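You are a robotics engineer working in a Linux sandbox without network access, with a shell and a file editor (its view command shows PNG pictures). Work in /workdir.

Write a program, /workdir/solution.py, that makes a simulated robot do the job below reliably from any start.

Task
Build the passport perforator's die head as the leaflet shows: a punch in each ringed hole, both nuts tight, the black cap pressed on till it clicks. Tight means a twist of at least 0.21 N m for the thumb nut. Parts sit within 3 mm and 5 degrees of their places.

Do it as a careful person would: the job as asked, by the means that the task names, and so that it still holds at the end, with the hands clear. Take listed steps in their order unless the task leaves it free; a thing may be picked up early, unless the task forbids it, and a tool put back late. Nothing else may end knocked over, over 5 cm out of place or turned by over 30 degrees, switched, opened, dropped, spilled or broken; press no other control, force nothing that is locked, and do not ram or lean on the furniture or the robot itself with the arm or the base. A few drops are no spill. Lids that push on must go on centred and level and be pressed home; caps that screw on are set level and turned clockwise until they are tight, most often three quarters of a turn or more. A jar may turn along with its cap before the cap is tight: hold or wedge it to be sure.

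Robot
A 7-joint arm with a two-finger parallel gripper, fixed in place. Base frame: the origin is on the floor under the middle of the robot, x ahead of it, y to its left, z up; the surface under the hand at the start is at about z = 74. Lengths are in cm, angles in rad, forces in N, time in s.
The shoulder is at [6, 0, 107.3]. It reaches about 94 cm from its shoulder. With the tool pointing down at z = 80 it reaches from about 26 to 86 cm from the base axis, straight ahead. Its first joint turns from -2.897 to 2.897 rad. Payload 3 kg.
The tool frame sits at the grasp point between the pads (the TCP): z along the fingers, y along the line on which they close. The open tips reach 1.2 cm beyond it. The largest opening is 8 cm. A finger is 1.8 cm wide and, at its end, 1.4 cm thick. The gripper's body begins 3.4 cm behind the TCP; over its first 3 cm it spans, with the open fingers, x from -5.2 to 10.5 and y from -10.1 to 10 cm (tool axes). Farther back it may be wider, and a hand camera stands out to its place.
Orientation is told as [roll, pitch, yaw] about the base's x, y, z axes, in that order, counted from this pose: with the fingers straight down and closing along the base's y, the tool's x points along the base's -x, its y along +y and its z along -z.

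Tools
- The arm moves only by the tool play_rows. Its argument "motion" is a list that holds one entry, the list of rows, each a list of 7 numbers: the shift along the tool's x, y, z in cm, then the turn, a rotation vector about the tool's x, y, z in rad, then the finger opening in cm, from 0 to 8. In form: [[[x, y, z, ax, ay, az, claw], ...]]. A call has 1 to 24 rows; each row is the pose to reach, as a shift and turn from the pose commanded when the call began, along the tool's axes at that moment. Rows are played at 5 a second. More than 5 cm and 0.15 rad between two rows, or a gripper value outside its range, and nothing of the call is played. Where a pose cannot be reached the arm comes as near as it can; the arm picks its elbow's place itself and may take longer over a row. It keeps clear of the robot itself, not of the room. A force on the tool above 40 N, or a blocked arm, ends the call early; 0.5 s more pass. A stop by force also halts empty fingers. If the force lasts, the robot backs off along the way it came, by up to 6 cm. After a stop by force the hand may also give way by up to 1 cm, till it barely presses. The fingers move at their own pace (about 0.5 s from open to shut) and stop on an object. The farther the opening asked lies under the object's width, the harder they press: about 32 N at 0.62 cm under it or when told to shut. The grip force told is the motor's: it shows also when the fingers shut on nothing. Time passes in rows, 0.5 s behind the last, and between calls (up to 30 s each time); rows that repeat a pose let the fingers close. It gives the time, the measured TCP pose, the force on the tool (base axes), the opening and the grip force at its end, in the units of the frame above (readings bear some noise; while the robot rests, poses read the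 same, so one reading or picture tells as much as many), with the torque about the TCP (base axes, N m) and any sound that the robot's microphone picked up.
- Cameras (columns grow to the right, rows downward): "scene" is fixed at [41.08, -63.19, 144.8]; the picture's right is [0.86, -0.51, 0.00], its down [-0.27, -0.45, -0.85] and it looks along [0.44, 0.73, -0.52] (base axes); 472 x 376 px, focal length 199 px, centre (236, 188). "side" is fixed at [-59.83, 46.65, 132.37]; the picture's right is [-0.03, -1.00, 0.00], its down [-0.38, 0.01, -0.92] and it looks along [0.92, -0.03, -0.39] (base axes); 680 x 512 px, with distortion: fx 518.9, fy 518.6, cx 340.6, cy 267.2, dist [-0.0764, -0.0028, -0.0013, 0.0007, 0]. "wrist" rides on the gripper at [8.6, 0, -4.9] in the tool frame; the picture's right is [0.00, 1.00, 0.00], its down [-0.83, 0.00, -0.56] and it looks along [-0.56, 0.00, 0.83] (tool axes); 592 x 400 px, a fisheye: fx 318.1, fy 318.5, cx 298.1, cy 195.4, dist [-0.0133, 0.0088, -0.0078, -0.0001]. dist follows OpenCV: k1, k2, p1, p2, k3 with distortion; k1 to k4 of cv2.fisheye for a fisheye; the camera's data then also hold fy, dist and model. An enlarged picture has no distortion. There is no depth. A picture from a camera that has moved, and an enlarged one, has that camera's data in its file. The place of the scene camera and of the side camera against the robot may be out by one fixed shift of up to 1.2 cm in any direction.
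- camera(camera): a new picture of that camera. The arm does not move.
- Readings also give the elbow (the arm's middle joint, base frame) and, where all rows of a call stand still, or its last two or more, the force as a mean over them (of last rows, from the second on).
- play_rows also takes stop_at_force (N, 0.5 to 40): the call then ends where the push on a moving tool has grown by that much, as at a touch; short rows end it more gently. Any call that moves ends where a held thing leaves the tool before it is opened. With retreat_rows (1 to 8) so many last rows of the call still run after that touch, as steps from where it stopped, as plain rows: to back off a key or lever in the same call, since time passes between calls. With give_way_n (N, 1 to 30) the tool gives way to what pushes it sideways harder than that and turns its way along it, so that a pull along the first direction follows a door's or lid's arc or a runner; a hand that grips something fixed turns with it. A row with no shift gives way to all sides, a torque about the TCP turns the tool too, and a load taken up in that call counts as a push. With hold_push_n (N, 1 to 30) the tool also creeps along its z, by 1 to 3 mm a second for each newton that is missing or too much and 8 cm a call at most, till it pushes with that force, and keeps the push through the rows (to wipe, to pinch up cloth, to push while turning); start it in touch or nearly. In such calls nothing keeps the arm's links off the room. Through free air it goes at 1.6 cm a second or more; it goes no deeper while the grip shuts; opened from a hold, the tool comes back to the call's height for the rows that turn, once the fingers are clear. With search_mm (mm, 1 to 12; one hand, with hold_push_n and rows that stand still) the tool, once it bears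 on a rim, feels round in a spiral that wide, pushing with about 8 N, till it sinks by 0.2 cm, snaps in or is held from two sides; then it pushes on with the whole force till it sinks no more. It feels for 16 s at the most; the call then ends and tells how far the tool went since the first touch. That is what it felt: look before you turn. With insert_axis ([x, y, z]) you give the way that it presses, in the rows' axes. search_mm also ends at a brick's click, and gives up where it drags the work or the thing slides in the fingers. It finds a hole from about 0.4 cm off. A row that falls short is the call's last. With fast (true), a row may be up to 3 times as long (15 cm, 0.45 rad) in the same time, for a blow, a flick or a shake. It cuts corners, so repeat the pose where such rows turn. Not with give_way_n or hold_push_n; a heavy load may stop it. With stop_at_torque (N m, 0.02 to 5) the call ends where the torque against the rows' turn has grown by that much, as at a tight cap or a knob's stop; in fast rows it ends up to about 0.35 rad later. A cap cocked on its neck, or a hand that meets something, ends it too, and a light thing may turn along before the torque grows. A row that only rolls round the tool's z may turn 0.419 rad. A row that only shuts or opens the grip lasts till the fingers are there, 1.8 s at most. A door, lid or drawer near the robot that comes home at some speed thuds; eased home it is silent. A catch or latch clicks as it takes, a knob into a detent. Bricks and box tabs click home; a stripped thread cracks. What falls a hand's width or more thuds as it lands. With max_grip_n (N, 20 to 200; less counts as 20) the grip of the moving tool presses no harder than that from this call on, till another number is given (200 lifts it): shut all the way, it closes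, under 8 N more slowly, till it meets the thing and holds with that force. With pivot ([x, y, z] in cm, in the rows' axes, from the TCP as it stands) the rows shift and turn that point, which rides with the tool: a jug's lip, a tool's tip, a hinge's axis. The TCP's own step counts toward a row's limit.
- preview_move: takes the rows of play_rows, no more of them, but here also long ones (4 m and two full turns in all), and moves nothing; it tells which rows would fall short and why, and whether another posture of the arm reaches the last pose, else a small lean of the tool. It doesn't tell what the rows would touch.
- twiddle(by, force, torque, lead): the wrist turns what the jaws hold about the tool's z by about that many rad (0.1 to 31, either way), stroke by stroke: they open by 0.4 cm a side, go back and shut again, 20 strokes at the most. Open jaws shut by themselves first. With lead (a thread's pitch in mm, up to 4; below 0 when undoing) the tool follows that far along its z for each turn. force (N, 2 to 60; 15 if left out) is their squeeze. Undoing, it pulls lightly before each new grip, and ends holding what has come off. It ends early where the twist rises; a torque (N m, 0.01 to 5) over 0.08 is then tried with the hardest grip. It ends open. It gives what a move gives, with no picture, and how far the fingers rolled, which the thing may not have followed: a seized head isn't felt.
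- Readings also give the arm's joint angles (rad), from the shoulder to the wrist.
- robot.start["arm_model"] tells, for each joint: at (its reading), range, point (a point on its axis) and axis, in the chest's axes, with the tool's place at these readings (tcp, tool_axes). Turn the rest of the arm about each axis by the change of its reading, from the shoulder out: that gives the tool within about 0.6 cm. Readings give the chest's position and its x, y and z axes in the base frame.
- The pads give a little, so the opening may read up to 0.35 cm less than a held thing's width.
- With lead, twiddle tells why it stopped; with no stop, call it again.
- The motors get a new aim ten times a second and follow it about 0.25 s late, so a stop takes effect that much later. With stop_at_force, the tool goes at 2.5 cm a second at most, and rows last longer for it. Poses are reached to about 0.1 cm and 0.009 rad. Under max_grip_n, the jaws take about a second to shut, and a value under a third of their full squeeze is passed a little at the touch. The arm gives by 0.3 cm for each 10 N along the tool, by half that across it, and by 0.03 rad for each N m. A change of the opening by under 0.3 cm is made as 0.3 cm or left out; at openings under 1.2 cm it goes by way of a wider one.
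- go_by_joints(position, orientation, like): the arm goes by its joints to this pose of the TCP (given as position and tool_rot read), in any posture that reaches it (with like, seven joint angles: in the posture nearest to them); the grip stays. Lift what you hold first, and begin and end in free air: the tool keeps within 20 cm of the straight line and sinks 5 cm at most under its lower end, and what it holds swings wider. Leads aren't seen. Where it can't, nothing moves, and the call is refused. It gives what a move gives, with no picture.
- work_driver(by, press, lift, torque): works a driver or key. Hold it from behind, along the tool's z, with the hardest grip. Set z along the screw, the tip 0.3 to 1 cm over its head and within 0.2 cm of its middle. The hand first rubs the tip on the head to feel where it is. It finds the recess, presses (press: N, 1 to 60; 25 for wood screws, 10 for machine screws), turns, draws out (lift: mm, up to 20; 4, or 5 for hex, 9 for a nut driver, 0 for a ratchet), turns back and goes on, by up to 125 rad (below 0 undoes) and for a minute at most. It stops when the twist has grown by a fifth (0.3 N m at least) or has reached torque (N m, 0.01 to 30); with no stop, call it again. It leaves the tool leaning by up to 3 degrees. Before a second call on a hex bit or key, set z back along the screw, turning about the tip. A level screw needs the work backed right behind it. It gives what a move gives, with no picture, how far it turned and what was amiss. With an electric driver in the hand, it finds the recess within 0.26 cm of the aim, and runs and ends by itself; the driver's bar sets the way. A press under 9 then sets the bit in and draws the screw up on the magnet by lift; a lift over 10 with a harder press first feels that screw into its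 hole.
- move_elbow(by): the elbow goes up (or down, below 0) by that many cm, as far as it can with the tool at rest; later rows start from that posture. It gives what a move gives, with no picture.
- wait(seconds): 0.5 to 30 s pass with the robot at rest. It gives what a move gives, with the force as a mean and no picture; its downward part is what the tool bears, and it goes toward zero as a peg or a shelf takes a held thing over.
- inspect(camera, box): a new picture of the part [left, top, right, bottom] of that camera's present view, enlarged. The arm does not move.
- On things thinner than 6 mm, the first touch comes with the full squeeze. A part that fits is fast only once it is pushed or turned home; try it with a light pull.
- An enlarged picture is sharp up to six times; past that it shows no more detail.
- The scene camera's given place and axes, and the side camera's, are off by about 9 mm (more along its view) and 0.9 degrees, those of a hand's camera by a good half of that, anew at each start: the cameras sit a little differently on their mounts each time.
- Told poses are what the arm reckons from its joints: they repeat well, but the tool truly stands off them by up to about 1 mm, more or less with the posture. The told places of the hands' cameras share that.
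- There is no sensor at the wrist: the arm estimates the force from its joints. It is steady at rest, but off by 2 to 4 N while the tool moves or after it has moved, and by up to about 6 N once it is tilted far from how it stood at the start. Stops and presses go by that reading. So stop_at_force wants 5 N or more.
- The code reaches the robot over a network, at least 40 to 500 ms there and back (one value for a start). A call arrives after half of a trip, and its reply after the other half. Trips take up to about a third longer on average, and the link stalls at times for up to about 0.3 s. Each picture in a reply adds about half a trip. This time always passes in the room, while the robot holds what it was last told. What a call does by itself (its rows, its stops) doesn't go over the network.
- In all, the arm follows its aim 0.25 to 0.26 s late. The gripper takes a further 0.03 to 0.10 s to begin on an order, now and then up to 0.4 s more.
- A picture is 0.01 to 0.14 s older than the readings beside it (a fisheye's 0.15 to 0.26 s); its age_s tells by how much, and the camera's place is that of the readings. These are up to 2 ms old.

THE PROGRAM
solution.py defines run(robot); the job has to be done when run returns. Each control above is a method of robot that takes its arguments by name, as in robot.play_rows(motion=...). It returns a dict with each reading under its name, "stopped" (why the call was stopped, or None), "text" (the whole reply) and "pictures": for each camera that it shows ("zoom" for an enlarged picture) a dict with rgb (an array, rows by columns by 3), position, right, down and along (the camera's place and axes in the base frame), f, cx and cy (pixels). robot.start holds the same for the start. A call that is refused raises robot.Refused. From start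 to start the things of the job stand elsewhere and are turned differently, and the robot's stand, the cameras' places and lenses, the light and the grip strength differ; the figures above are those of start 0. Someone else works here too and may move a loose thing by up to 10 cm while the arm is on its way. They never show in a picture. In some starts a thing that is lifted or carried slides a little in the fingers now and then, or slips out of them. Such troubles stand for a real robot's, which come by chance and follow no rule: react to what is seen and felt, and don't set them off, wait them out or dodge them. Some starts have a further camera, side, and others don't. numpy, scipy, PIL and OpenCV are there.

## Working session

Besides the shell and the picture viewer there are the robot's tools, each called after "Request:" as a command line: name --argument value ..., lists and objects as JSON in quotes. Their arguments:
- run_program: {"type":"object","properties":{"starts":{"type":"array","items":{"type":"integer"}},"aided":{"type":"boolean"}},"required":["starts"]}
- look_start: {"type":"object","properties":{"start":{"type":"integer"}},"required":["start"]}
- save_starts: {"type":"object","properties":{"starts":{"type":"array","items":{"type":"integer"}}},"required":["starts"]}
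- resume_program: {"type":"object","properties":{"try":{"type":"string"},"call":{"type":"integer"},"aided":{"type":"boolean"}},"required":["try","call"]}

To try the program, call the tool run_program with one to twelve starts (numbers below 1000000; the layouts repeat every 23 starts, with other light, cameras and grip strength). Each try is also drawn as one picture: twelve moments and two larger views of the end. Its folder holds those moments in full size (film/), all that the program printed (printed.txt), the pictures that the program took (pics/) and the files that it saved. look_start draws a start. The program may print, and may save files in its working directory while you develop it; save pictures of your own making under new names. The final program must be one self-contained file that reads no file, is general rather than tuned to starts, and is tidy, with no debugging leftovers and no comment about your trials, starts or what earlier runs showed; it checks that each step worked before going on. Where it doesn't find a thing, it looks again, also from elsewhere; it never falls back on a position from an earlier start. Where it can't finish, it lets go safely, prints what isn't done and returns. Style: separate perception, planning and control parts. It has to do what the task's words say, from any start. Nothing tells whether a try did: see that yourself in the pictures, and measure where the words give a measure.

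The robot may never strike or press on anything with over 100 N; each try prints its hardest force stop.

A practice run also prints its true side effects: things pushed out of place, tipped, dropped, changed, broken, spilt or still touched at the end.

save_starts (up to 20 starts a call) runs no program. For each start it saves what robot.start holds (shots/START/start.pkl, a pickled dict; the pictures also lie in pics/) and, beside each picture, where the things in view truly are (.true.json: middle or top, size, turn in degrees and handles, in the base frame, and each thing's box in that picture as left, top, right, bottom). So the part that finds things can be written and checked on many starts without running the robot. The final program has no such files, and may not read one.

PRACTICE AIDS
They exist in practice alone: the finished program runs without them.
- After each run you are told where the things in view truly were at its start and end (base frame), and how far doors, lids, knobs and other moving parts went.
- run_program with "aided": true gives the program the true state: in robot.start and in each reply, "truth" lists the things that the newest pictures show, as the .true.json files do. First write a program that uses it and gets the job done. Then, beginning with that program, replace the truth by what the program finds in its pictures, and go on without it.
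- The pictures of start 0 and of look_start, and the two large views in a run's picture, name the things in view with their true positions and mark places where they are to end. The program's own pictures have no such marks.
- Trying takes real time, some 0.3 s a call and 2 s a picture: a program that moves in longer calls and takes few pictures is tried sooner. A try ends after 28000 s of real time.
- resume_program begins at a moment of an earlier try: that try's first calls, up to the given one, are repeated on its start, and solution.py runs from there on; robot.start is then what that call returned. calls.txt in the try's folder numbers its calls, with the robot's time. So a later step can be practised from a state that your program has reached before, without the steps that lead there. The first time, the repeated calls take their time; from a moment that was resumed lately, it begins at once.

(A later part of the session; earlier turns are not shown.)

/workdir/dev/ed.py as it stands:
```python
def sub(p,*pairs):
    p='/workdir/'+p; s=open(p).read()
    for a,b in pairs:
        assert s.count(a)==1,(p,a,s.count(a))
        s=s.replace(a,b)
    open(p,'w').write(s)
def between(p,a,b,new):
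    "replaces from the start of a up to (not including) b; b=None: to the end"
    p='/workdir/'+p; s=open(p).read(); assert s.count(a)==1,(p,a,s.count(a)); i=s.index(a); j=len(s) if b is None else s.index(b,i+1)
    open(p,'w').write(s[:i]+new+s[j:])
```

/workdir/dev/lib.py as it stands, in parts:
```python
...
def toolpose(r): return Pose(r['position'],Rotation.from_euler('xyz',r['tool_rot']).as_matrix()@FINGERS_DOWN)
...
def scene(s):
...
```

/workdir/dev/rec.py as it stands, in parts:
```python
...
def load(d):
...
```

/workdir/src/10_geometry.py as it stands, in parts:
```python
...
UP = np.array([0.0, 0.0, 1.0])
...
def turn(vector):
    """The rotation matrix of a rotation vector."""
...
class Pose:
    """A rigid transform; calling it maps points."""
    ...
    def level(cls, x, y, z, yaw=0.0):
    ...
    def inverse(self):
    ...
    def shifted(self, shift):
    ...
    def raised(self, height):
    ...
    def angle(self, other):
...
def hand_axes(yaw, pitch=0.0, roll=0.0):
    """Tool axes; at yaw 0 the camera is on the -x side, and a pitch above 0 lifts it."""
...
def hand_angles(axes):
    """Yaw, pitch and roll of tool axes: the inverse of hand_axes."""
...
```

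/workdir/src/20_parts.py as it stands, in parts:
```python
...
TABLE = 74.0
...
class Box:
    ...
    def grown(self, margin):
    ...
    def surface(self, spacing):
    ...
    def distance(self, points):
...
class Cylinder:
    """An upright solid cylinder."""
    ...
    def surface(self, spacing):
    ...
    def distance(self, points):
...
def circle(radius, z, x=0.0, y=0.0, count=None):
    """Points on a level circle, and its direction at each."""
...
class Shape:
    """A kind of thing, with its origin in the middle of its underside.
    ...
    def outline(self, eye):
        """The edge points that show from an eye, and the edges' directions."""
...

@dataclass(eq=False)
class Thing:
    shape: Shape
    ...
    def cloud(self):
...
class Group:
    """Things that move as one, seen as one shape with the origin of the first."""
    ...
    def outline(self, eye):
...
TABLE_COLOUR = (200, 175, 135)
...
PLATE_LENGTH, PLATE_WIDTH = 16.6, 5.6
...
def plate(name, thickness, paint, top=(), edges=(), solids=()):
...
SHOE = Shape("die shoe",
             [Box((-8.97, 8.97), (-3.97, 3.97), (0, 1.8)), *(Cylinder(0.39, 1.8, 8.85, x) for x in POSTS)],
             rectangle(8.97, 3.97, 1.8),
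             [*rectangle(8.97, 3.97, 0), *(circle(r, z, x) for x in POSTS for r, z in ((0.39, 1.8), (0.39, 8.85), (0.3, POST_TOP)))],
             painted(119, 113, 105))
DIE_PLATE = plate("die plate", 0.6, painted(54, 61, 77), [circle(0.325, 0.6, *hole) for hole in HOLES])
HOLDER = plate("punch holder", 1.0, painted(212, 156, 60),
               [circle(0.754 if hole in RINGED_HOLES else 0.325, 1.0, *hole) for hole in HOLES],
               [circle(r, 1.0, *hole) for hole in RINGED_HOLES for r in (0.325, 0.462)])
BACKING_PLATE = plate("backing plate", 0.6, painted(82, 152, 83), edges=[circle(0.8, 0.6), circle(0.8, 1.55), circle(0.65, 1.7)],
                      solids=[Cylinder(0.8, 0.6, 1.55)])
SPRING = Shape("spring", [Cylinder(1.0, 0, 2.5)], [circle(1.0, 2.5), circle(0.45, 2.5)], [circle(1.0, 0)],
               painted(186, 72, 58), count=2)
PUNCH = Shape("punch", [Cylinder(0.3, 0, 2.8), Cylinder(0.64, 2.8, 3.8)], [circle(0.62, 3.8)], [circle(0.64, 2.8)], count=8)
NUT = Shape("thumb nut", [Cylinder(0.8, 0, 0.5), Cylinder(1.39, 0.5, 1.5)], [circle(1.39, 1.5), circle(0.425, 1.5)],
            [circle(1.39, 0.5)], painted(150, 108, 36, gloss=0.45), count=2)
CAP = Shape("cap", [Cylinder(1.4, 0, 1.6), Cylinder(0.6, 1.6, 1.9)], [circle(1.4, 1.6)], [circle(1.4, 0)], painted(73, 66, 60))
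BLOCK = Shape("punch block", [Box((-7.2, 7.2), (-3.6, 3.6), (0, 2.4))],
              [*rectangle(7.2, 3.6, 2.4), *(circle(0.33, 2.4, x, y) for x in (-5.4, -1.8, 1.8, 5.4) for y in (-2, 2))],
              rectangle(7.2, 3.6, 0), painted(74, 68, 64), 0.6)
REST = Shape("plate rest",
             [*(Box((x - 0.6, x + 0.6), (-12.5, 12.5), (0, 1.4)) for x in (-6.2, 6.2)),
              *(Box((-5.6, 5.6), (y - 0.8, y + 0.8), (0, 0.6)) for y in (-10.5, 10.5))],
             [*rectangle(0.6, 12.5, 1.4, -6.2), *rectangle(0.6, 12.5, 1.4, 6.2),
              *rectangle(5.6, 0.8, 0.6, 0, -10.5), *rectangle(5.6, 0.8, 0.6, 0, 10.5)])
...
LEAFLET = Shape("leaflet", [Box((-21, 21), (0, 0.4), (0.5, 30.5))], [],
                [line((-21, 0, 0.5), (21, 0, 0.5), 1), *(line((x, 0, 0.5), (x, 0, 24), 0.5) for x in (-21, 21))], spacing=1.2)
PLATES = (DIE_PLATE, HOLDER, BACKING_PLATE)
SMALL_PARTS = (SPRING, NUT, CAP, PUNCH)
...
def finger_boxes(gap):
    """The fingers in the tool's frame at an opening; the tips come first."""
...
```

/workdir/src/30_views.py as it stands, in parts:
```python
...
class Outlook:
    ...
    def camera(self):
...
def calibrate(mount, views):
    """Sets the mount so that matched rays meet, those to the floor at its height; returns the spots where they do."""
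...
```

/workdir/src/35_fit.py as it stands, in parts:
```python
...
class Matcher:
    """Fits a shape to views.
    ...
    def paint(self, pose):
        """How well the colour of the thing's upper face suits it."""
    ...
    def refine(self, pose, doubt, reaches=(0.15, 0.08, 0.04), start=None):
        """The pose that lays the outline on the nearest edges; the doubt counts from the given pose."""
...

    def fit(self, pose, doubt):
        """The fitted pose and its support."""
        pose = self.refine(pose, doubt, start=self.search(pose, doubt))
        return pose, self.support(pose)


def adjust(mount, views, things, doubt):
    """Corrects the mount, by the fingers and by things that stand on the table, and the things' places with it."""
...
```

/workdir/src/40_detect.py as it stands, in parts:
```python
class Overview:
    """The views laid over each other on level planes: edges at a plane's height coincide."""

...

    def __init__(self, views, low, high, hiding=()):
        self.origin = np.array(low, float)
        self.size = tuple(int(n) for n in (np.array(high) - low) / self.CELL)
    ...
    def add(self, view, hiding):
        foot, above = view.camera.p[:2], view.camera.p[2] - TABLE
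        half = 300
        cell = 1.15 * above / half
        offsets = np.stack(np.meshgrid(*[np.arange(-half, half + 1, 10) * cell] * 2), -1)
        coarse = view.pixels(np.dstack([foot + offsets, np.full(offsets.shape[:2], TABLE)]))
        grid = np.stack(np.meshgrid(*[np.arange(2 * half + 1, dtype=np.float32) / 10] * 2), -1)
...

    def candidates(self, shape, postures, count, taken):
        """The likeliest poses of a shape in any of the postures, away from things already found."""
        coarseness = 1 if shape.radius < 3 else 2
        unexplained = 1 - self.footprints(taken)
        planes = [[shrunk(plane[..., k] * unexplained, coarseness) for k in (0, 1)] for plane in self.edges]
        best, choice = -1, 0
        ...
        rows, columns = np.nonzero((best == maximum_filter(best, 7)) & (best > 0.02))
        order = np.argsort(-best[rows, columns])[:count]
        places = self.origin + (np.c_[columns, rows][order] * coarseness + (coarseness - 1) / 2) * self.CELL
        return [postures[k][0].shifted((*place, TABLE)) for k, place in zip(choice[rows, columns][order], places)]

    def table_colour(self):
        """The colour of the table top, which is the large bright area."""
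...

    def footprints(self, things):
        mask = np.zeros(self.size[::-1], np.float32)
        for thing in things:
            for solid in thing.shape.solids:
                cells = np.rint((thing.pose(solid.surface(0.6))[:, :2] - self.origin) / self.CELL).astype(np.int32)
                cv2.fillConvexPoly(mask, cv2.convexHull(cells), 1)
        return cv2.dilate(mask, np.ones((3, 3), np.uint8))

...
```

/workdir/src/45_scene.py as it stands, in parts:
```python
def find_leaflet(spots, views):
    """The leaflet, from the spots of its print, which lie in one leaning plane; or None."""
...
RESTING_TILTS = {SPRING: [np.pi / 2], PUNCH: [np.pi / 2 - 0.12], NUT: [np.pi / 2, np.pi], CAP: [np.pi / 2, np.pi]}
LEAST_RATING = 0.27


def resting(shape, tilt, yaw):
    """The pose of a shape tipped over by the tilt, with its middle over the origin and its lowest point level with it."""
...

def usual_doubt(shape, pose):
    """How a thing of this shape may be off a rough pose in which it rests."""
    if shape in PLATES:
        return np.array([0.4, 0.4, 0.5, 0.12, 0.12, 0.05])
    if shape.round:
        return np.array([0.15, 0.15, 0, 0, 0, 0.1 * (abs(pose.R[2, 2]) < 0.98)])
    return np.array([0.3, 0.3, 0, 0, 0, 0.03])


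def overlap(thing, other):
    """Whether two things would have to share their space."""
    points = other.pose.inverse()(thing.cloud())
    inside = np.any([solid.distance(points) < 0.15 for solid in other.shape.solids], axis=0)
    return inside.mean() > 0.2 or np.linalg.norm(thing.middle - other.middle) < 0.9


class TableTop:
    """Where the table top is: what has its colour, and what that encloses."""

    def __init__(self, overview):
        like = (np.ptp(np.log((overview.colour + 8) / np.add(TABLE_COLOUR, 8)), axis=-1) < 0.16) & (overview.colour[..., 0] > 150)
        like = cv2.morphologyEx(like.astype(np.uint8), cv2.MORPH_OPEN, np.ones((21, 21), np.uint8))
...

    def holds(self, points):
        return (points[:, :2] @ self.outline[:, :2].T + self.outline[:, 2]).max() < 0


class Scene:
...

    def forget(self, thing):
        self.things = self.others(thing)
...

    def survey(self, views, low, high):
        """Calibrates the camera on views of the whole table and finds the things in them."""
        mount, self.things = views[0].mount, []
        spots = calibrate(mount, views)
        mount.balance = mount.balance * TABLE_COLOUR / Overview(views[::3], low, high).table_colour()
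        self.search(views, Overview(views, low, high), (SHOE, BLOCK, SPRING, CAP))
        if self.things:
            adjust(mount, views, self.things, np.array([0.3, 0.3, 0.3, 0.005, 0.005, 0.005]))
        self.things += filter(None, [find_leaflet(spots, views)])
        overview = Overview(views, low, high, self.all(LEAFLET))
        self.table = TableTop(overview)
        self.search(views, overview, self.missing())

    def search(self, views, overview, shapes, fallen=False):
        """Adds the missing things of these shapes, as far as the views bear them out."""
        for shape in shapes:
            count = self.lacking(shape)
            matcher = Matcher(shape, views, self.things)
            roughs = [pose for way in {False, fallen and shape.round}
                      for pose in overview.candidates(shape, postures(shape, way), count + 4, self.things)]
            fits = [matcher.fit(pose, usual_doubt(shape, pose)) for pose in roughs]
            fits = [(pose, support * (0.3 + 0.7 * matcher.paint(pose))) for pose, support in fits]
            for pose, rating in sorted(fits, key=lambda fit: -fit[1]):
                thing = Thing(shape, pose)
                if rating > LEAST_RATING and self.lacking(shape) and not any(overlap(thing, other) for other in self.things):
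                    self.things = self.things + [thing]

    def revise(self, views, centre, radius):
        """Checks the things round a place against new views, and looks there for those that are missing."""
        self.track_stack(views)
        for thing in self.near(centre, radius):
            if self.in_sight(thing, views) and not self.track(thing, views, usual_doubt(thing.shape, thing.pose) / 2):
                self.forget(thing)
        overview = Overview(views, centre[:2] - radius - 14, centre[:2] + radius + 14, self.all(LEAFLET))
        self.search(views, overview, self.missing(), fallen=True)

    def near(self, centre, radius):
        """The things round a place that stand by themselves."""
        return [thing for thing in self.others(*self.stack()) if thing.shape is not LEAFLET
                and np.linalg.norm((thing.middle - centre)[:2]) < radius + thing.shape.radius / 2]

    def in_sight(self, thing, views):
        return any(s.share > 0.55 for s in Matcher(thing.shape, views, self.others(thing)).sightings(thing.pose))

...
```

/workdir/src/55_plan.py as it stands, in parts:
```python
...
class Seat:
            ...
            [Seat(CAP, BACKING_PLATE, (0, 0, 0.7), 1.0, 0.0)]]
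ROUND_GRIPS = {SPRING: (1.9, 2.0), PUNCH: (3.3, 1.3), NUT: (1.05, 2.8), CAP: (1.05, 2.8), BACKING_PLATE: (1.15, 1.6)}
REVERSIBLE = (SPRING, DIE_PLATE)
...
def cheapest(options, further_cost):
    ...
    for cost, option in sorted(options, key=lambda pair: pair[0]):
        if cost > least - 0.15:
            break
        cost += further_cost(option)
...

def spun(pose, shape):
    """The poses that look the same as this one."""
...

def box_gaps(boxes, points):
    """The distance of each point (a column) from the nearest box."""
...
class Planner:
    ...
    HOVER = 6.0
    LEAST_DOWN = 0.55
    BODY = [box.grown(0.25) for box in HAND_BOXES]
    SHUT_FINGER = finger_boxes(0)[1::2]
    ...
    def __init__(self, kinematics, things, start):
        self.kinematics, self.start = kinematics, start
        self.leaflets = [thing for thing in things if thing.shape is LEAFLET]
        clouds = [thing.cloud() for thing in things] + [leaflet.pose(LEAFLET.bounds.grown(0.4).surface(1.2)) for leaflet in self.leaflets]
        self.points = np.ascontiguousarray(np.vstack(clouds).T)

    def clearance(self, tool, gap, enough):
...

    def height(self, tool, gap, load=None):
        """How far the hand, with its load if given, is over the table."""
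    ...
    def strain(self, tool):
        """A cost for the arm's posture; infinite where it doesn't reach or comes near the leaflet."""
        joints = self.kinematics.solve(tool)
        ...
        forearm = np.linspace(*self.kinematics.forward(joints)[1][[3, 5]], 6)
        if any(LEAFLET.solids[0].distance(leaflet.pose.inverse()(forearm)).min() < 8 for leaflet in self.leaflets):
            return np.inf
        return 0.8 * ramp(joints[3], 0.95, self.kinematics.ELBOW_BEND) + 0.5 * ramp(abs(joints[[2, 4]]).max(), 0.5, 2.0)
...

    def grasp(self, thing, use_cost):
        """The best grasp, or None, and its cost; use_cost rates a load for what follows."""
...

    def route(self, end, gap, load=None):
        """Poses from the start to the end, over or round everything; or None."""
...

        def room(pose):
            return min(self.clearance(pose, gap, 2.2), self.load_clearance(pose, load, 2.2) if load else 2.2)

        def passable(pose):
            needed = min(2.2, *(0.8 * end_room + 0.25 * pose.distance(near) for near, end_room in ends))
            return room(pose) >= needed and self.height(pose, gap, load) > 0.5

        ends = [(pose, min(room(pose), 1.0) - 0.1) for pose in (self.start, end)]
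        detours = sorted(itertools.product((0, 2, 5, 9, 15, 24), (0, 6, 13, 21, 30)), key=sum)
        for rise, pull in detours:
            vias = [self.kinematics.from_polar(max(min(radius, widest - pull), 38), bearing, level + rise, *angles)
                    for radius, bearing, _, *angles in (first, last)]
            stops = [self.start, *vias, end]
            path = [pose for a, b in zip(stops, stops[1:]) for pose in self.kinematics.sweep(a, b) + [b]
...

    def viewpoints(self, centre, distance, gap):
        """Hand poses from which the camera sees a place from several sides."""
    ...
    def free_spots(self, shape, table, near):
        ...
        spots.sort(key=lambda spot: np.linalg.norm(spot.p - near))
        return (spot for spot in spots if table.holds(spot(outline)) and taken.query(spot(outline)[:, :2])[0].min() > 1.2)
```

```bash
cd /workdir; cp -r src tmp/src_021; python - <<'E'
import sys; sys.path.insert(0,'dev')
from ed import *
sub('src/20_parts.py',
("""SPRING = Shape("spring", [Cylinder(1.0, 0, 2.5)], [circle(1.0, 2.5), circle(0.45, 2.5)], [circle(1.0, 0)],
""","""SPRING = Shape("spring", [Cylinder(1.0, 0, 2.5)], [circle(1.0, 2.5), circle(0.45, 2.5)], [circle(1.0, 0), circle(0.45, 0)],
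"""),
("""            [circle(1.39, 0.5)], painted""","""            [circle(1.39, 0.5), circle(0.8, 0), circle(0.425, 0)], painted"""))
between('src/55_plan.py','ROUND_GRIPS =','@dataclass\nclass Grasp','''ROUND_GRIPS = {SPRING: [(1.9, 2.0), (0.6, 2.0)], PUNCH: [(3.3, 1.3)], NUT: [(1.05, 2.8)], CAP: [(1.05, 2.8)],
               BACKING_PLATE: [(1.15, 1.6)]}
REVERSIBLE = (SPRING, DIE_PLATE)
FINGER_ROOM = 1.0
LEAST_DOWN = 0.3


''')
between('src/55_plan.py','def spun(','def box_gaps','''def alike(pose, shape, turns=36):
    """The poses in which a part looks the same as in this one."""
    sides = [pose] + [pose @ Pose(shape.height * UP, turn((np.pi, 0, 0)))] * (shape in REVERSIBLE)
    yaws = np.linspace(0, 2 * np.pi, turns if shape.round else 2, endpoint=False)
    return [side @ Pose.level(0, 0, 0, yaw) for side in sides for yaw in yaws]


def slant_cost(axes):
    """A cost for a hand that doesn't point down, the more so with the camera low."""
    if axes[2, 2] > -LEAST_DOWN:
        return np.inf
    return np.arccos(min(1, -axes[2, 2])) * 2.2 + 1.2 * max(0, -axes[2, 0]) + 2 * abs(axes[2, 1])


def round_grasps(thing):
    """Grasps across a round part or shank, with their costs."""
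    first = np.arctan2(thing.pose.R[2, 1], thing.pose.R[2, 0])
    standing = abs(thing.pose.R[2, 2]) > 0.9
    rolls = (0, -0.15, 0.15) if standing and thing.shape in (SPRING, NUT, CAP) else (0,)
    for yaw, pitch, roll in itertools.product(first + np.arange(24) * np.pi / 12, np.arange(48) * np.pi / 24, rolls):
        axes = hand_axes(yaw, pitch, roll)
        world = thing.pose.R @ axes
        if slant_cost(world) == np.inf or abs(world[2, 1]) > 0.45:
            continue
        asides = (0, 0.45 * np.sign(world[2, 0])) if abs(world[2, 0]) > 0.2 else (0,)
        for (height, width), depth, aside in itertools.product(ROUND_GRIPS[thing.shape], (0.4, 0.6, 0.8, 1.05), asides):
            cost = slant_cost(world) + 8 * abs(roll) + depth + 2 * abs(aside)
            yield cost, Grasp(thing.pose @ Pose(height * UP - axes @ (-aside, 0, depth), axes), width)


def end_grasps(thing):
    """Grasps from end to end of a small part that lies on its side, with their costs."""
    along = thing.pose.R[:, 2]
    if abs(along[2]) < 0.4:
        for end, pitch, depth in itertools.product((-1, 1), np.arange(-0.6, 0.61, 0.15), (0.2, 0.45, 0.7, 0.95)):
            axes = hand_axes(np.arctan2(along[1], along[0]) + end * np.pi / 2, pitch)
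            yield slant_cost(axes) + depth + 3, Grasp(Pose(thing.middle - depth * axes[:, 2], axes), thing.shape.height)


def flat_grasps(thing):
    """Grasps across a plate's width, with their costs; the hand may be more upright than the plate."""
    thickness = thing.shape.solids[0].high[2]
    slant = np.arcsin(thing.pose.R[2, 1])
    rolls = np.linspace(0, -slant, int(abs(slant) / 0.045) + 1)
    for end, pitch, roll in itertools.product((0, np.pi), np.arange(-0.75, 0.76, 0.15), rolls):
        axes = turn((roll, 0, 0)) @ hand_axes(end, pitch)
        tips = 1.2 * np.cos(pitch) + 0.9 * abs(np.sin(pitch)) - PLATE_WIDTH / 2 * abs(np.sin(roll))
        for along, bite in itertools.product(np.arange(-6.5, 6.6, 0.5), {thickness - 0.13, 0.47, 0.36, 0.27}):
            cost = 1.5 * abs(pitch) + 4 * abs(roll) + 0.12 * along ** 2 + 0.6 / bite
            yield cost, Grasp(thing.pose @ Pose((along, 0, thickness - bite + tips), axes), PLATE_WIDTH)


def grasps(thing):
    families = [(round_grasps, thing.shape in ROUND_GRIPS), (end_grasps, thing.shape.round), (flat_grasps, not thing.shape.round)]
    return [option for family, fits in families if fits for option in family(thing)]


''')
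sub('src/55_plan.py',("    LEAST_DOWN = 0.55\n",""))
between('src/55_plan.py','    def grasp(self','    def route(','''    def grasp(self, thing, use_cost, failed=()):
        """The best grasp, or None, and its cost; use_cost rates a load for what follows, and failed hand poses count against it."""
        options = [(cost + self.travel(grasp.tool) + sum(grasp.tool.distance(pose) + 3 * grasp.tool.angle(pose) < 1.5 for pose in failed), grasp)
                   for cost, grasp in grasps(thing) if grasp.tool.R[2, 2] < -LEAST_DOWN]
        uses = {}

        def further_cost(grasp):
            grip = grasp.tool.inverse() @ thing.pose
            gap = grasp.width + FINGER_ROOM
            kind = tuple(np.round([*grip.p, *grip.R[:, 2], 0 if thing.shape.round else grip.R[0, 0]], 2))
            if uses.get(kind) == np.inf or (cost := self.descent_cost(grasp.tool, gap, self.HOVER)) == np.inf:
                return np.inf
            if kind not in uses:
                fits = box_gaps(finger_boxes(gap)[:2] + self.BODY[:4], grip(thing.shape.cloud).T).min() > 0.12
                uses[kind] = use_cost(Load(thing, grip, grasp.width)) if fits else np.inf
            return cost + uses[kind]

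        return cheapest(options, further_cost)

    def placing(self, load, goals, entry, most_drop):
        """The best way to bring the load straight down to one of the goals, or None, and its cost."""
        back = load.grip.inverse()
        costs = [(slant_cost(goal.R @ back.R) + self.travel(goal @ back), goal) for goal in goals]
        options = [(cost + 0.5 * drop, Placing(goal, drop)) for cost, goal in costs for drop in np.arange(0, most_drop + 0.01, 0.15)]
        return cheapest(options, lambda placing: self.descent_cost((placing.goal @ back).raised(placing.drop),
                                                                   load.width + FINGER_ROOM, entry - placing.drop + 2.5))

    def stowings(self, load, spots):
        """Ways to set the load down on the spots, the upright ones first: each with its rank and the pose of rest."""
        shape = load.thing.shape
        axis = load.grip.R[:, 2]
        tilts = [(0, 0)] + [(np.pi / 2 + extra, RESTING_TILTS[shape][0]) for extra in (0, 0.2) if shape.round]
        for rank, (tilt, rest) in enumerate(tilts):
            for spot, yaw in itertools.product(spots, np.arange(8 if tilt else 1) * np.pi / 4):
                placing, _ = self.placing(load, alike(spot @ resting(shape, tilt, yaw), shape, 24), 3.5, 0.6)
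                if placing:
                    yield rank, placing, spot @ resting(shape, rest, yaw)

''')
sub('src/55_plan.py',("        axis = load.grip.R[:, 2]\n",""),
("        if cost > least - 0.15:\n","        if cost >= least - 0.15:\n"))
E
cat > tmp/p2.py <<'E'
"random fallen parts: how many picks until seated"
import sys; sys.path.insert(0,'/workdir/dev')
from lib import *
def staged(s,shape,rng):
    st,V,T,m,K=scene(s); k=Kinematics(st); fixed=[]; seats=[x for g in ASSEMBLY for x in g]
    idx=rng.choice([i for i,x in enumerate(seats) if x.shape is shape])
    for seat in seats[:idx]:
        base=next(t for t in K if t.shape is seat.base); th=next(t for t in K if t.shape is seat.shape and t not in fixed)
        th.pose=seat.pose(base); fixed.append(th)
        if seat.shape is NUT and shape is CAP: th.pose=th.pose.raised(-.75)
    seat=seats[idx]; base=next(t for t in K if t.shape is seat.base); th=next(t for t in K if t.shape is shape and t not in fixed)
    return st,k,K,seat,base,th
class Tab:
    def __init__(s,K): s.h=ConvexHull(np.vstack([t.cloud()[:,:2] for t in K])).equations
    def holds(s,p): return (p[:,:2]@s.h[:,:2].T+s.h[:,2]).max()<0
def trial(s,shape,tilt,rng):
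    st,k,K,seat,base,th=staged(s,shape,rng); O=[t for t in K if t is not th]; tab=Tab(scene(s)[4]); here=toolpose(st); t0=time.time()
    while True:
        xy=(th.pose.p+(base.pose.p-th.pose.p)*rng.random())[:2]+rng.normal(size=2)*6
        th.pose=resting(shape,tilt,rng.random()*6.28).shifted((*xy,TABLE))
        if tab.holds(th.cloud()) and np.hypot(*xy)<88 and all(min(so.distance(o.pose.inverse()(th.cloud())).min() for so in o.shape.solids)>.05 for o in O): break
    out=['%d %s t%.1f r%.0f near%.1f'%(s,shape.name,tilt,np.hypot(*xy),min(min(so.distance(o.pose.inverse()(th.cloud())).min() for so in o.shape.solids) for o in O))]
    for n in range(4):
        P=Planner(k,O,here); spots=list(itertools.islice(P.free_spots(shape,tab,th.pose.p),0,40,8))
        def seat_cost(L): return P.placing(L,alike(seat.pose(base),shape,12),seat.entry,seat.drop)[1]
        def stow_cost(L): return next((10+3*r for r,*_ in P.stowings(L,spots[:1])),np.inf)
        g,c=P.grasp(th,seat_cost)
        if g is None: g,c=P.grasp(th,stow_cost)
        if g is None: out.append('NOGRASP'); break
        L=Load(th,g.tool.inverse()@th.pose,g.width); out.append('pick p%.2f r%.2f w%.1f c%.1f'%(*hand_angles(g.tool.R)[1:],g.width,c)+('' if P.route(g.tool.raised(6),g.width+1) else ' NOROUTE')); P.start=g.tool.raised(6)
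        pl,c2=P.placing(L,alike(seat.pose(base),shape),seat.entry,seat.drop)
        if pl:
            e=(pl.goal@L.grip.inverse()).raised(seat.entry+1.6); out.append('SEAT p%.2f d%.1f'%(hand_angles(e.R)[1],pl.drop)+('' if P.route(e,g.width,L) else ' NOROUTE2')); break
        best=None
        for j,(r,pl,rest) in enumerate(itertools.islice(P.stowings(L,spots),12)):
            best=best or (r,pl,rest)
            if P.grasp(Thing(shape,rest),seat_cost)[0]: best=(r,pl,rest); break
        if not best: out.append('NOSTOW'); break
        r,pl,rest=best; e=(pl.goal@L.grip.inverse()).raised(6); out.append('stow%d(%d) p%.2f'%(r,j,hand_angles(e.R)[1])+('' if P.route(e,g.width,L) else ' NOROUTE3')); th.pose=rest; here=e
    print(*out,'%.0fs'%(time.time()-t0),sep=' | ',flush=True)
rng=np.random.default_rng(int(sys.argv[1]))
for _ in range(int(sys.argv[2])):
    for shape in (SPRING,PUNCH,NUT,CAP):
        for tilt in RESTING_TILTS[shape]: trial(int(rng.integers(23)),shape,tilt,rng)
E
export OMP_NUM_THREADS=1 OPENBLAS_NUM_THREADS=1; (timeout 500 python tmp/p2.py 1 2 > tmp/o1 2>&1 &  timeout 500 python tmp/p2.py 2 2 > tmp/o2 2>&1; wait); cat tmp/o1 tmp/o2
```

```text
10 spring t1.6 r52 near1.1 | pick p-0.39 r-0.00 w2.0 c7.0 | SEAT p1.18 d0.0 | 1s
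19 punch t1.5 r58 near5.0 | pick p-0.27 r0.00 w1.3 c5.6 | SEAT p1.18 d1.1 | 2s
6 thumb nut t1.6 r62 near7.1 | pick p0.65 r-0.00 w2.8 c5.7 | SEAT p-0.92 d0.0 | 1s
Traceback (most recent call last):
  File "/workdir/tmp/p2.py", line 44, in <module>
    for tilt in RESTING_TILTS[shape]: trial(int(rng.integers(23)),shape,tilt,rng)
                                      ~~~~~^^^^^^^^^^^^^^^^^^^^^^^^^^^^^^^^^^^^^^
  File "/workdir/tmp/p2.py", line 17, in trial
    st,k,K,seat,base,th=staged(s,shape,rng); O=[t for t in K if t is not th]; tab=Tab(scene(s)[4]); here=toolpose(st); t0=time.time()
                        ~~~~~~^^^^^^^^^^^^^
  File "/workdir/tmp/p2.py", line 11, in staged
    seat=seats[idx]; base=next(t for t in K if t.shape is seat.base); th=next(t for t in K if t.shape is shape and t not in fixed)
                                                                         ~~~~^^^^^^^^^^^^^^^^^^^^^^^^^^^^^^^^^^^^^^^^^^^^^^^^^^^^^
StopIteration
19 spring t1.6 r59 near0.6 | pick p-0.39 r-0.00 w2.0 c5.1 | SEAT p1.18 d0.0 | 1s
13 punch t1.5 r56 near1.6 | pick p0.80 r-0.00 w1.3 c8.0 | SEAT p-0.65 d1.2 | 1s
5 thumb nut t1.6 r55 near10.2 | pick p0.52 r-0.00 w2.8 c5.6 | SEAT p-1.05 d0.0 | 1s
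10 thumb nut t3.1 r62 near0.9 | pick p-0.39 r0.00 w2.8 c19.4 | stow2(1) p0.98 | pick p0.38 r0.27 w2.8 c8.0 | SEAT p-1.18 d0.0 | 4s
13 cap t1.6 r51 near5.2 | pick p-0.00 r0.26 w2.8 c15.8 | stow1(2) p-0.00 | pick p0.92 r-0.00 w2.8 c7.7 | SEAT p-0.65 d0.0 | 3s
11 cap t3.1 r69 near2.0 | pick p-0.39 r0.02 w2.8 c19.8 | stow2(1) p0.97 | pick p0.65 r-0.00 w2.8 c7.2 | SEAT p-0.92 d0.0 | 9s
14 spring t1.6 r71 near1.6 | pick p0.00 r0.00 w2.5 c16.6 | stow1(0) p0.00 | pick p-0.39 r0.00 w2.0 c6.1 | SEAT p1.18 d0.0 | 4s
12 punch t1.5 r55 near3.9 | pick p-0.40 r0.00 w1.3 c6.8 NOROUTE | SEAT p1.05 d1.5 | 2s
15 thumb nut t1.6 r54 near0.6 | pick p-0.26 r-0.00 w2.8 c15.3 | stow1(0) p-0.26 | pick p-0.38 r-0.27 w2.8 c8.0 | SEAT p1.18 d0.0 | 4s
22 thumb nut t3.1 r61 near8.4 | pick p-0.39 r0.00 w2.8 c19.3 | stow2(0) p0.98 | pick p-0.39 r0.00 w2.8 c5.1 | SEAT p1.18 d0.0 | 6s
8 cap t1.6 r46 near6.5 | pick p0.92 r-0.00 w2.8 c6.6 | SEAT p-0.65 d0.0 | 1s
2 cap t3.1 r51 near0.3 | pick p-0.39 r-0.00 w2.8 c19.3 | stow2(3) p0.98 | pick p-0.38 r0.27 w2.8 c7.9 | SEAT p1.18 d0.0 | 10s
```

```bash
cd /workdir; python - <<'E'
import sys; sys.path.insert(0,'dev')
from ed import *
# ---------------- fit
between('src/35_fit.py','    def fit(self','def adjust','''    def fit(self, pose, doubt):
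        """The fitted pose and its support."""
        poses = [self.refine(pose, doubt, start=start) for start in (self.search(pose, doubt), pose)]
        return max(((pose, self.support(pose)) for pose in poses), key=lambda fit: fit[1])


''')
# ---------------- detect
sub('src/40_detect.py',
('''    """The views laid over each other on level planes: edges at a plane's height coincide."""''',
 '''    """The views laid over each other on level planes above a floor: edges at a plane's height coincide."""'''),
('''hiding=()):
        self.origin = np.array(low, float)''','''hiding=(), floor=TABLE):
        self.origin, self.floor = np.array(low, float), floor'''),
("view.camera.p[2] - TABLE\n","view.camera.p[2] - self.floor\n"),
("np.full(offsets.shape[:2], TABLE)","np.full(offsets.shape[:2], self.floor)"),
('''    def candidates(self, shape, postures, count, taken):
        """The likeliest poses of a shape in any of the postures, away from things already found."""
        coarseness = 1 if shape.radius < 3 else 2
        unexplained = 1 - self.footprints(taken)
''','''    def candidates(self, shape, postures, count, taken, table):
        """The likeliest poses of a shape in any of the postures, over the table and away from things already found."""
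        coarseness = 1 if shape.radius < 3 else 2
        unexplained = 1 - self.footprints(taken)
'''),
('''        order = np.argsort(-best[rows, columns])[:count]
        places = self.origin + (np.c_[columns, rows][order] * coarseness + (coarseness - 1) / 2) * self.CELL
        return [postures[k][0].shifted((*place, TABLE)) for k, place in zip(choice[rows, columns][order], places)]
''','''        places = self.origin + (np.c_[columns, rows] * coarseness + (coarseness - 1) / 2) * self.CELL
        order = [k for k in np.argsort(-best[rows, columns]) if table.inset(places[k]) > -1.5][:count]
        return [postures[choice[rows[k], columns[k]]][0].shifted((*places[k], self.floor)) for k in order]
'''),
('''        for thing in things:
            for solid in thing.shape.solids:
                cells = np.rint((thing.pose(solid.surface(0.6))[:, :2] - self.origin) / self.CELL).astype(np.int32)
                cv2.fillConvexPoly(mask, cv2.convexHull(cells), 1)
''','''        for points in (thing.pose(solid.surface(0.6)) for thing in things for solid in thing.shape.solids):
            if points[:, 2].max() > self.floor + 0.3:
                cv2.fillConvexPoly(mask, cv2.convexHull(np.rint((points[:, :2] - self.origin) / self.CELL).astype(np.int32)), 1)
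'''),
('''    def footprints(self, things):
''','''    def footprints(self, things):
        """A mask of the cells where the things rise over the floor."""
'''))
# ---------------- scene
between('src/45_scene.py','def usual_doubt','def overlap','''def usual_doubt(shape, pose):
    """How a thing of this shape may be off a rough pose in which it rests."""
    if shape in PLATES:
        return np.array([0.4, 0.4, 0.5, 0.12, 0.12, 0.05])
    if not shape.round:
        return np.array([0.3, 0.3, 0, 0, 0, 0.03])
    flat = min(abs(pose.tilt - tilt) for tilt in [0, *RESTING_TILTS[shape]]) < 1e-3
    return np.array([0.15, 0.15, 0, 0, 0, 0.1 * (abs(pose.R[2, 2]) < 0.98)]) if flat else PROPPED / 2


def best_fit(matcher, rough, fallen):
    """The pose near a rough one that the views bear out best, and its rating; a fallen part may lie propped up."""
    pose, support = matcher.fit(rough, usual_doubt(matcher.shape, rough))
    if fallen and support > 0.12:
        wider = PROPPED if matcher.shape.round else 1.8 * usual_doubt(matcher.shape, rough)
        propped, gain = matcher.fit(pose, wider)
        pose, support = (propped, gain - 0.06) if gain > support + 0.06 else (pose, support)
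    return pose, support * (0.3 + 0.7 * matcher.paint(pose))


''')
sub('src/45_scene.py',("LEAST_RATING = 0.27\n","PROPPED = np.array([0.25, 0.25, 0.25, 0.16, 0.16, 0.1])\nLEAST_RATING = 0.27\n"),
('''    def holds(self, points):
        return (points[:, :2] @ self.outline[:, :2].T + self.outline[:, 2]).max() < 0
''','''    def inset(self, points):
        """How far the outermost of the points is inside the table's edge."""
        return -(points[..., :2] @ self.outline[:, :2].T + self.outline[:, 2]).max()
'''),
('''    def forget(self, thing):''','''    def parts_missing(self):
        return [shape for shape in self.missing() if shape not in (BLOCK, REST)]

    def forget(self, thing):'''))
between('src/45_scene.py','    def survey(self','    def near(self','''    def survey(self, views, low, high):
        """Calibrates the camera on views of the whole table and finds the things in them."""
        mount, self.things = views[0].mount, []
        spots = calibrate(mount, views)
        mount.balance = mount.balance * TABLE_COLOUR / Overview(views[::3], low, high).table_colour()
        overview = Overview(views, low, high)
        self.table = TableTop(overview)
        self.search(views, [overview], (SHOE, BLOCK, SPRING, CAP))
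        if self.things:
            adjust(mount, views, self.things, np.array([0.3, 0.3, 0.3, 0.005, 0.005, 0.005]))
        self.things += filter(None, [find_leaflet(spots, views)])
        overview = Overview(views, low, high, self.all(LEAFLET))
        self.search(views, [overview], self.missing())
        if self.parts_missing():
            self.search(views, [overview, *self.perches(views)], self.parts_missing(), fallen=True)

    def search(self, views, overviews, shapes, fallen=False):
        """Adds the missing things of these shapes, as far as the views bear them out."""
        for shape in shapes:
            count = self.lacking(shape)
            loose = fallen and shape in PLATES + SMALL_PARTS
            roughs = [pose for overview in overviews[:None if loose else 1] for lying in {False, loose and shape.round}
                      for pose in overview.candidates(shape, postures(shape, lying), count + 4, self.things, self.table)]
            matcher = Matcher(shape, views, self.things)
            for pose, rating in sorted((best_fit(matcher, pose, loose) for pose in roughs), key=lambda fit: -fit[1]):
                thing = Thing(shape, pose)
                if rating > LEAST_RATING and self.lacking(shape) and not any(overlap(thing, other) for other in self.things):
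                    self.things = self.things + [thing]

    def perches(self, views):
        """Overviews of the faces in sight on which a part may have landed."""
        tops = [thing for thing in self.things if not thing.shape.round and thing.shape is not LEAFLET and self.in_sight(thing, views, 0.2)]
        floors = [(thing, thing.pose(UP * thing.shape.solids[0].high[2])[2]) for thing in tops]
        floors += [(thing, floor + 1.0) for thing, floor in floors if thing.shape is HOLDER and thing in self.seated]
        return [Overview(views, thing.cloud().min(0)[:2] - 4, thing.cloud().max(0)[:2] + 4, floor=floor) for thing, floor in floors]

    def revise(self, views, centre, radius):
        """Checks the things round a place against new views, and looks there for those that are missing."""
        low, high = centre[:2] - radius - 14, centre[:2] + radius + 14
        if np.linalg.norm((self.stack()[0].pose.p - centre)[:2]) < radius + 5 and not self.track_stack(views):
            self.find_stack(views, low, high)
        for thing in self.near(centre, radius):
            if self.in_sight(thing, views) and not self.track(thing, views, usual_doubt(thing.shape, thing.pose) / 2):
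                self.forget(thing)
        if self.missing():
            self.search(views, [Overview(views, low, high, self.all(LEAFLET)), *self.perches(views)], self.missing(), fallen=True)

    def find_stack(self, views, low, high):
        """Looks for a stack that was moved, by its uppermost plate."""
        top = [thing for thing in self.stack() if not thing.shape.round][-1]
        others = self.others(*self.stack())
        overview = Overview(views, low, high, self.all(LEAFLET), top.pose.p[2])
        below = top.pose.inverse() @ self.stack()[0].pose
        roughs = [Pose((*pose.p[:2], top.pose.p[2]), pose.R) @ Pose.level(0, 0, 0, yaw) @ below for yaw in (0, np.pi)
                  for pose in overview.candidates(top.shape, postures(top.shape, False), 4, others, self.table)]
        matcher = Matcher(Group(self.stack()), views, others)
        for pose, rating in sorted((matcher.fit(rough, usual_doubt(SHOE, rough)) for rough in roughs), key=lambda fit: fit[1]):
            if rating > LEAST_RATING:
                self.move_stack(self.stack()[0], pose)

''')
sub('src/45_scene.py',('''    def in_sight(self, thing, views):
        return any(s.share > 0.55 for''','''    def in_sight(self, thing, views, share=0.55):
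        return any(s.share > share for'''))
# ---------------- plan
sub('src/55_plan.py',
('''    if axes[2, 2] > -LEAST_DOWN:
''','''    if axes[2, 2] > -LEAST_DOWN or axes[2, 0] < -0.65:
'''),
('''        self.leaflets = [thing for thing in things if thing.shape is LEAFLET]
        clouds = [thing.cloud() for thing in things] + [leaflet.pose(LEAFLET.bounds.grown(0.4).surface(1.2)) for leaflet in self.leaflets]
        self.points = np.ascontiguousarray(np.vstack(clouds).T)
''','''        clouds = [thing.pose(LEAFLET.bounds.grown(0.4).surface(1.2)) if thing.shape is LEAFLET else thing.cloud() for thing in things]
        self.points = np.ascontiguousarray(np.vstack(clouds).T)
        self.tree = cKDTree(self.points.T)
'''),
('''doesn't reach or comes near the leaflet."""''','''doesn't reach or the forearm comes near anything."""'''),
('''        if any(LEAFLET.solids[0].distance(leaflet.pose.inverse()(forearm)).min() < 8 for leaflet in self.leaflets):
''','''        if forearm[:, 2].min() < TABLE + 9 or self.tree.query(forearm, distance_upper_bound=7.8)[0].min() < np.inf:
'''),
('''        tilts = [(0, 0)] + [(np.pi / 2 + extra, RESTING_TILTS[shape][0]) for extra in (0, 0.2) if shape.round]
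''','''        tilts = [(tilt, 0) for tilt in (0, 0.25) if shape is not PUNCH and (shape.round or not tilt)]
        tilts += [(RESTING_TILTS[shape][0] + extra, RESTING_TILTS[shape][0]) for extra in (0, 0.2) if shape.round]
'''),
("if table.holds(spot(outline)) and","if table.inset(spot(outline)) > 0 and"),
('''        detours = sorted(itertools.product((0, 2, 5, 9, 15, 24), (0, 6, 13, 21, 30)), key=sum)
        for rise, pull in detours:
            vias = [self.kinematics.from_polar(max(min(radius, widest - pull), 38), bearing, level + rise, *angles)
                    for radius, bearing, _, *angles in (first, last)]
''','''        for rise, pull, righted in sorted(itertools.product((0, 2, 5, 9, 15, 24), (0, 6, 13, 21, 30), (0, 7)), key=sum):
            vias = [self.kinematics.from_polar(max(min(radius, widest - pull), 38 + righted), bearing, level + rise, spin, *slant[:0 if righted else 2])
                    for radius, bearing, _, spin, *slant in (first, last)]
'''),
('''    def viewpoints(self''','''    def headroom(self, joints, goal, gap, load):
        """How far the hand has to go up before the arm may change from one posture to another; None if that doesn't help."""
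        path = [self.kinematics.forward(between)[0] for between in np.linspace(joints, goal, 8)]
        for lift in (0, 3, 6, 10, 15):
            if all(self.room(pose.raised(lift), gap, load) > 1.8 and self.height(pose.raised(lift), gap, load) > 1.8 for pose in path):
                return lift
        return None

    def viewpoints(self'''),
('''        def room(pose):
            return min(self.clearance(pose, gap, 2.2), self.load_clearance(pose, load, 2.2) if load else 2.2)

''',''),
("            return room(pose) >= needed","            return self.room(pose, gap, load) >= needed"),
("min(room(pose), 1.0)","min(self.room(pose, gap, load), 1.0)"),
('''    def height(self''','''    def room(self, tool, gap, load, enough=2.2):
        """The least room round the hand and its load, if it has one."""
        return min(self.clearance(tool, gap, enough), self.load_clearance(tool, load, enough) if load else enough)

    def height(self'''))
E
sed -i 's/    def holds(s,p): .*/    def inset(s,p): return -(p[:,:2]@s.h[:,:2].T+s.h[:,2]).max()/; s/tab.holds(th.cloud())/tab.inset(th.cloud())>0/' tmp/p2.py
sed -i 's/        for tilt in RESTING_TILTS\[shape\]: trial(int(rng.integers(23))/        for tilt in RESTING_TILTS[shape]: trial(int(rng.integers(22))/' tmp/p2.py
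export OMP_NUM_THREADS=1 OPENBLAS_NUM_THREADS=1; (timeout 550 python tmp/p2.py 1 6 > tmp/o1 2>&1 &  timeout 550 python tmp/p2.py 2 6 > tmp/o2 2>&1; wait); cat tmp/o1 tmp/o2 | sed 's/ r-\?0.00//g' | cut -c1-190; cat tmp/t9.py
```

```text
10 spring t1.6 r52 near1.1 | pick p-0.39 w2.0 c7.0 | SEAT p1.18 d0.0 | 1s
19 punch t1.5 r58 near5.0 | pick p-0.27 w1.3 c5.6 | SEAT p1.18 d1.1 | 1s
6 thumb nut t1.6 r62 near7.1 | pick p-0.00 w2.8 c16.4 | stow2(2) p-0.00 | pick p-0.39 w2.8 c4.9 | SEAT p1.18 d0.0 | 5s
Traceback (most recent call last):
  File "/workdir/tmp/p2.py", line 44, in <module>
    for tilt in RESTING_TILTS[shape]: trial(int(rng.integers(22)),shape,tilt,rng)
                                      ~~~~~^^^^^^^^^^^^^^^^^^^^^^^^^^^^^^^^^^^^^^
  File "/workdir/tmp/p2.py", line 17, in trial
    st,k,K,seat,base,th=staged(s,shape,rng); O=[t for t in K if t is not th]; tab=Tab(scene(s)[4]); here=toolpose(st); t0=time.time()
                        ~~~~~~^^^^^^^^^^^^^
  File "/workdir/tmp/p2.py", line 11, in staged
    seat=seats[idx]; base=next(t for t in K if t.shape is seat.base); th=next(t for t in K if t.shape is shape and t not in fixed)
                                                                         ~~~~^^^^^^^^^^^^^^^^^^^^^^^^^^^^^^^^^^^^^^^^^^^^^^^^^^^^^
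StopIteration
18 spring t1.6 r55 near2.5 | pick p-0.39 w2.0 c5.8 | SEAT p1.18 d0.3 | 3s
17 punch t1.5 r60 near3.0 | pick p-0.40 w1.3 c6.6 | SEAT p1.05 d1.5 | 1s
20 thumb nut t1.6 r62 near1.6 | pick p0.26 w2.8 c17.2 | stow2(1) p0.26 | pick p-0.39 w2.8 c8.6 | SEAT p1.18 d0.0 | 6s
0 thumb nut t3.1 r63 near4.3 | pick p-0.39 w2.8 c22.4 | stow3(2) p0.98 | pick p-0.39 w2.8 c4.5 | SEAT p1.18 d0.0 | 4s
21 cap t1.6 r65 near3.4 | pick p-0.39 w2.8 c15.4 | SEAT p1.18 d0.0 | 4s
6 cap t3.1 r59 near10.2 | pick p-0.39 w2.8 c21.1 | stow3(0) p0.98 | pick p0.92 w2.8 c7.3 | SEAT p-0.65 d0.0 | 8s
10 spring t1.6 r44 near5.2 | pick p0.92 w2.0 c6.0 | SEAT p-0.65 d0.1 | 2s
8 punch t1.5 r49 near1.3 | NOGRASP | 0s
21 thumb nut t1.6 r83 near4.7 | pick p-0.39 w2.8 c4.6 | SEAT p1.18 d0.0 | 1s
1 thumb nut t3.1 r48 near13.1 | pick p-0.39 w2.8 c22.4 | stow3(0) p0.98 | pick p-0.39 w2.8 c4.9 | SEAT p1.18 d0.0 | 4s
18 cap t1.6 r64 near4.6 | pick p0.13 r0.26 w2.8 c18.8 | stow2(2) p0.13 | pick p0.92 w2.8 c6.0 | SEAT p-0.65 d0.0 | 3s
1 cap t3.1 r69 near5.7 | NOGRASP | 4s
15 spring t1.6 r57 near5.1 | pick p-0.26 w2.0 c14.7 | stow1(0) p1.07 | pick p0.00 w2.0 c1.4 | SEAT p0.00 d1.5 | 9s
20 punch t1.5 r65 near1.9 | pick p-0.15 w3.8 c14.7 | stow0(4) p0.11 | pick p-0.27 w1.3 c6.5 | SEAT p1.18 d1.1 | 2s
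15 thumb nut t1.6 r64 near3.3 | pick p-0.39 w2.8 c4.5 | SEAT p1.18 d0.0 | 1s
0 thumb nut t3.1 r66 near1.1 | NOGRASP | 2s
1 cap t1.6 r64 near2.2 | pick p-0.00 w2.8 c16.7 | stow2(1) p-0.00 | pick p-0.39 w2.8 c6.2 | SEAT p1.18 d0.0 | 4s
20 cap t3.1 r57 near2.0 | pick p-0.39 w2.8 c21.1 | stow3(3) p0.98 | pick p0.92 w2.8 c7.7 | SEAT p-0.65 d0.0 | 10s
5 spring t1.6 r59 near2.7 | pick p-0.39 w2.0 c5.8 | SEAT p1.18 d0.9 | 1s
3 punch t1.5 r66 near3.6 | pick p-0.27 w1.3 c5.8 | SEAT p1.18 d0.9 | 1s
20 thumb nut t1.6 r55 near4.0 | pick p-0.39 w2.8 c5.7 | SEAT p1.18 d0.0 | 1s
18 thumb nut t3.1 r54 near16.4 | pick p-0.39 w2.8 c22.3 | stow3(0) p0.98 | pick p-0.39 w2.8 c5.1 | SEAT p1.18 d0.0 | 4s
5 cap t1.6 r86 near2.0 | pick p-0.15 w1.9 c20.2 | stow2(4) p0.11 | pick p0.92 w2.8 c6.3 | SEAT p-0.65 d0.0 | 4s
3 cap t3.1 r55 near0.3 | pick p-0.39 w2.8 c21.4 | stow3(4) p0.98 | pick p-0.00 w2.8 c16.6 | stow2(0) p-0.00 | pick p0.92 w2.8 c5.6 | SEAT p-0.65 d0.0 | 13s
9 spring t1.6 r75 near0.2 | pick p-0.15 w2.5 c20.9 | stow2(0) p0.11 | pick p-0.39 w2.0 c6.0 | SEAT p1.18 d0.0 | 9s
20 punch t1.5 r71 near0.9 | pick p0.40 w1.3 c14.8 | stow0(8) p0.40 | pick p0.80 w1.3 c6.8 | SEAT p-0.65 d1.1 | 7s
14 thumb nut t1.6 r56 near5.2 | pick p-0.00 w2.8 c16.4 | stow2(3) p-0.00 | pick p0.92 w2.8 c5.4 | SEAT p-0.65 d0.0 | 4s
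19 thumb nut t3.1 r62 near4.8 | pick p-0.39 w2.8 c22.4 | stow3(2) p0.98 | pick p-0.26 r-0.26 w2.8 c16.6 | stow1(0) p1.06 | pick p0.00 w2.8 c0.6 | SEAT p0.00 d0.0 | 7s
14 cap t1.6 r57 near4.2 | pick p-0.00 w2.8 c16.5 | stow2(2) p-0.00 | pick p0.92 w2.8 c6.2 | SEAT p-0.65 d0.0 | 4s
6 cap t3.1 r63 near0.4 | pick p-0.39 w2.8 c21.3 | stow3(3) p0.98 | pick p-0.39 w2.8 c6.0 | SEAT p1.18 d0.0 | 10s
9 spring t1.6 r88 near2.0 | NOGRASP | 0s
0 punch t1.5 r57 near3.3 | pick p0.00 w3.8 c14.1 | stow0(2) p0.52 | pick p0.93 w1.3 c8.1 | SEAT p-0.52 d0.9 | 1s
21 thumb nut t1.6 r56 near0.6 | pick p-0.26 r-0.26 w2.8 c20.0 | stow2(3) p-0.26 | pick p0.92 w2.8 c5.5 | SEAT p-0.65 d0.0 | 3s
1 thumb nut t3.1 r56 near4.8 | pick p-0.39 w2.8 c22.3 | stow3(0) p0.98 | pick p-0.39 w2.8 c5.2 | SEAT p1.18 d0.0 | 3s
4 cap t1.6 r48 near10.4 | pick p-0.52 w2.8 c14.2 | SEAT p1.05 d0.0 | 7s
8 cap t3.1 r59 near3.0 | pick p-0.39 w2.8 c21.3 | stow3(10) p0.98 | pick p0.26 w2.8 c17.2 | stow2(2) p0.26 | pick p-0.38 r0.27 w2.8 c9.0 | SEAT p1.18 d0.0 | 18s
import sys; sys.path.insert(0,'/workdir/dev')
from lib import *
for s in map(int,sys.argv[1:]):
    st,V,T,m,spots=survey(s); W=V[:24]; t0=time.time(); box=(-25,-65),(115,110)
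    m.balance=np.float32(TABLE_COLOUR/Overview(W[::3],*box).table_colour()); O=Overview(W,*box); p0=m.pose.p.copy(); K=[]
    for sh in(SHOE,BLOCK,SPRING,CAP): K+=find(sh,sh.count,O,W,K)
    adjust(m,W,K,np.array([.3,.3,.3,.005,.005,.005]))
    L=find_leaflet(spots,W); K=[L]+K; O=Overview(W,*box,[L])
    for sh in(SHOE,BLOCK,SPRING,NUT,CAP,HOLDER,BACKING_PLATE,DIE_PLATE,PUNCH,REST):
        n=sh.count-sum(t.shape is sh for t in K)
        if n: K+=find(sh,n,O,W,K)
    E=np.array([e for t in K if t.shape.round and (e:=err(t,T)) is not None])
    print('==',s,len(K),'%.0fs'%(time.time()-t0),'dm',m.pose.p-p0,'err',E.mean(0),E.std(0),round(np.degrees(L.pose.yaw)))
    print('  ',*['%s%d%s'%(t.shape.name.split()[-1][:2],t.rating*100,'' if (e:=err(t,T)) is None or np.linalg.norm(e)<.2 else '(%.1f)'%np.linalg.norm(e)) for t in K[1:]],flush=True)
    pickle.dump((dump_things(K),m.pose.p,m.pose.R,m.balance),open('tmp/scene%d.pkl'%s,'wb'))
```

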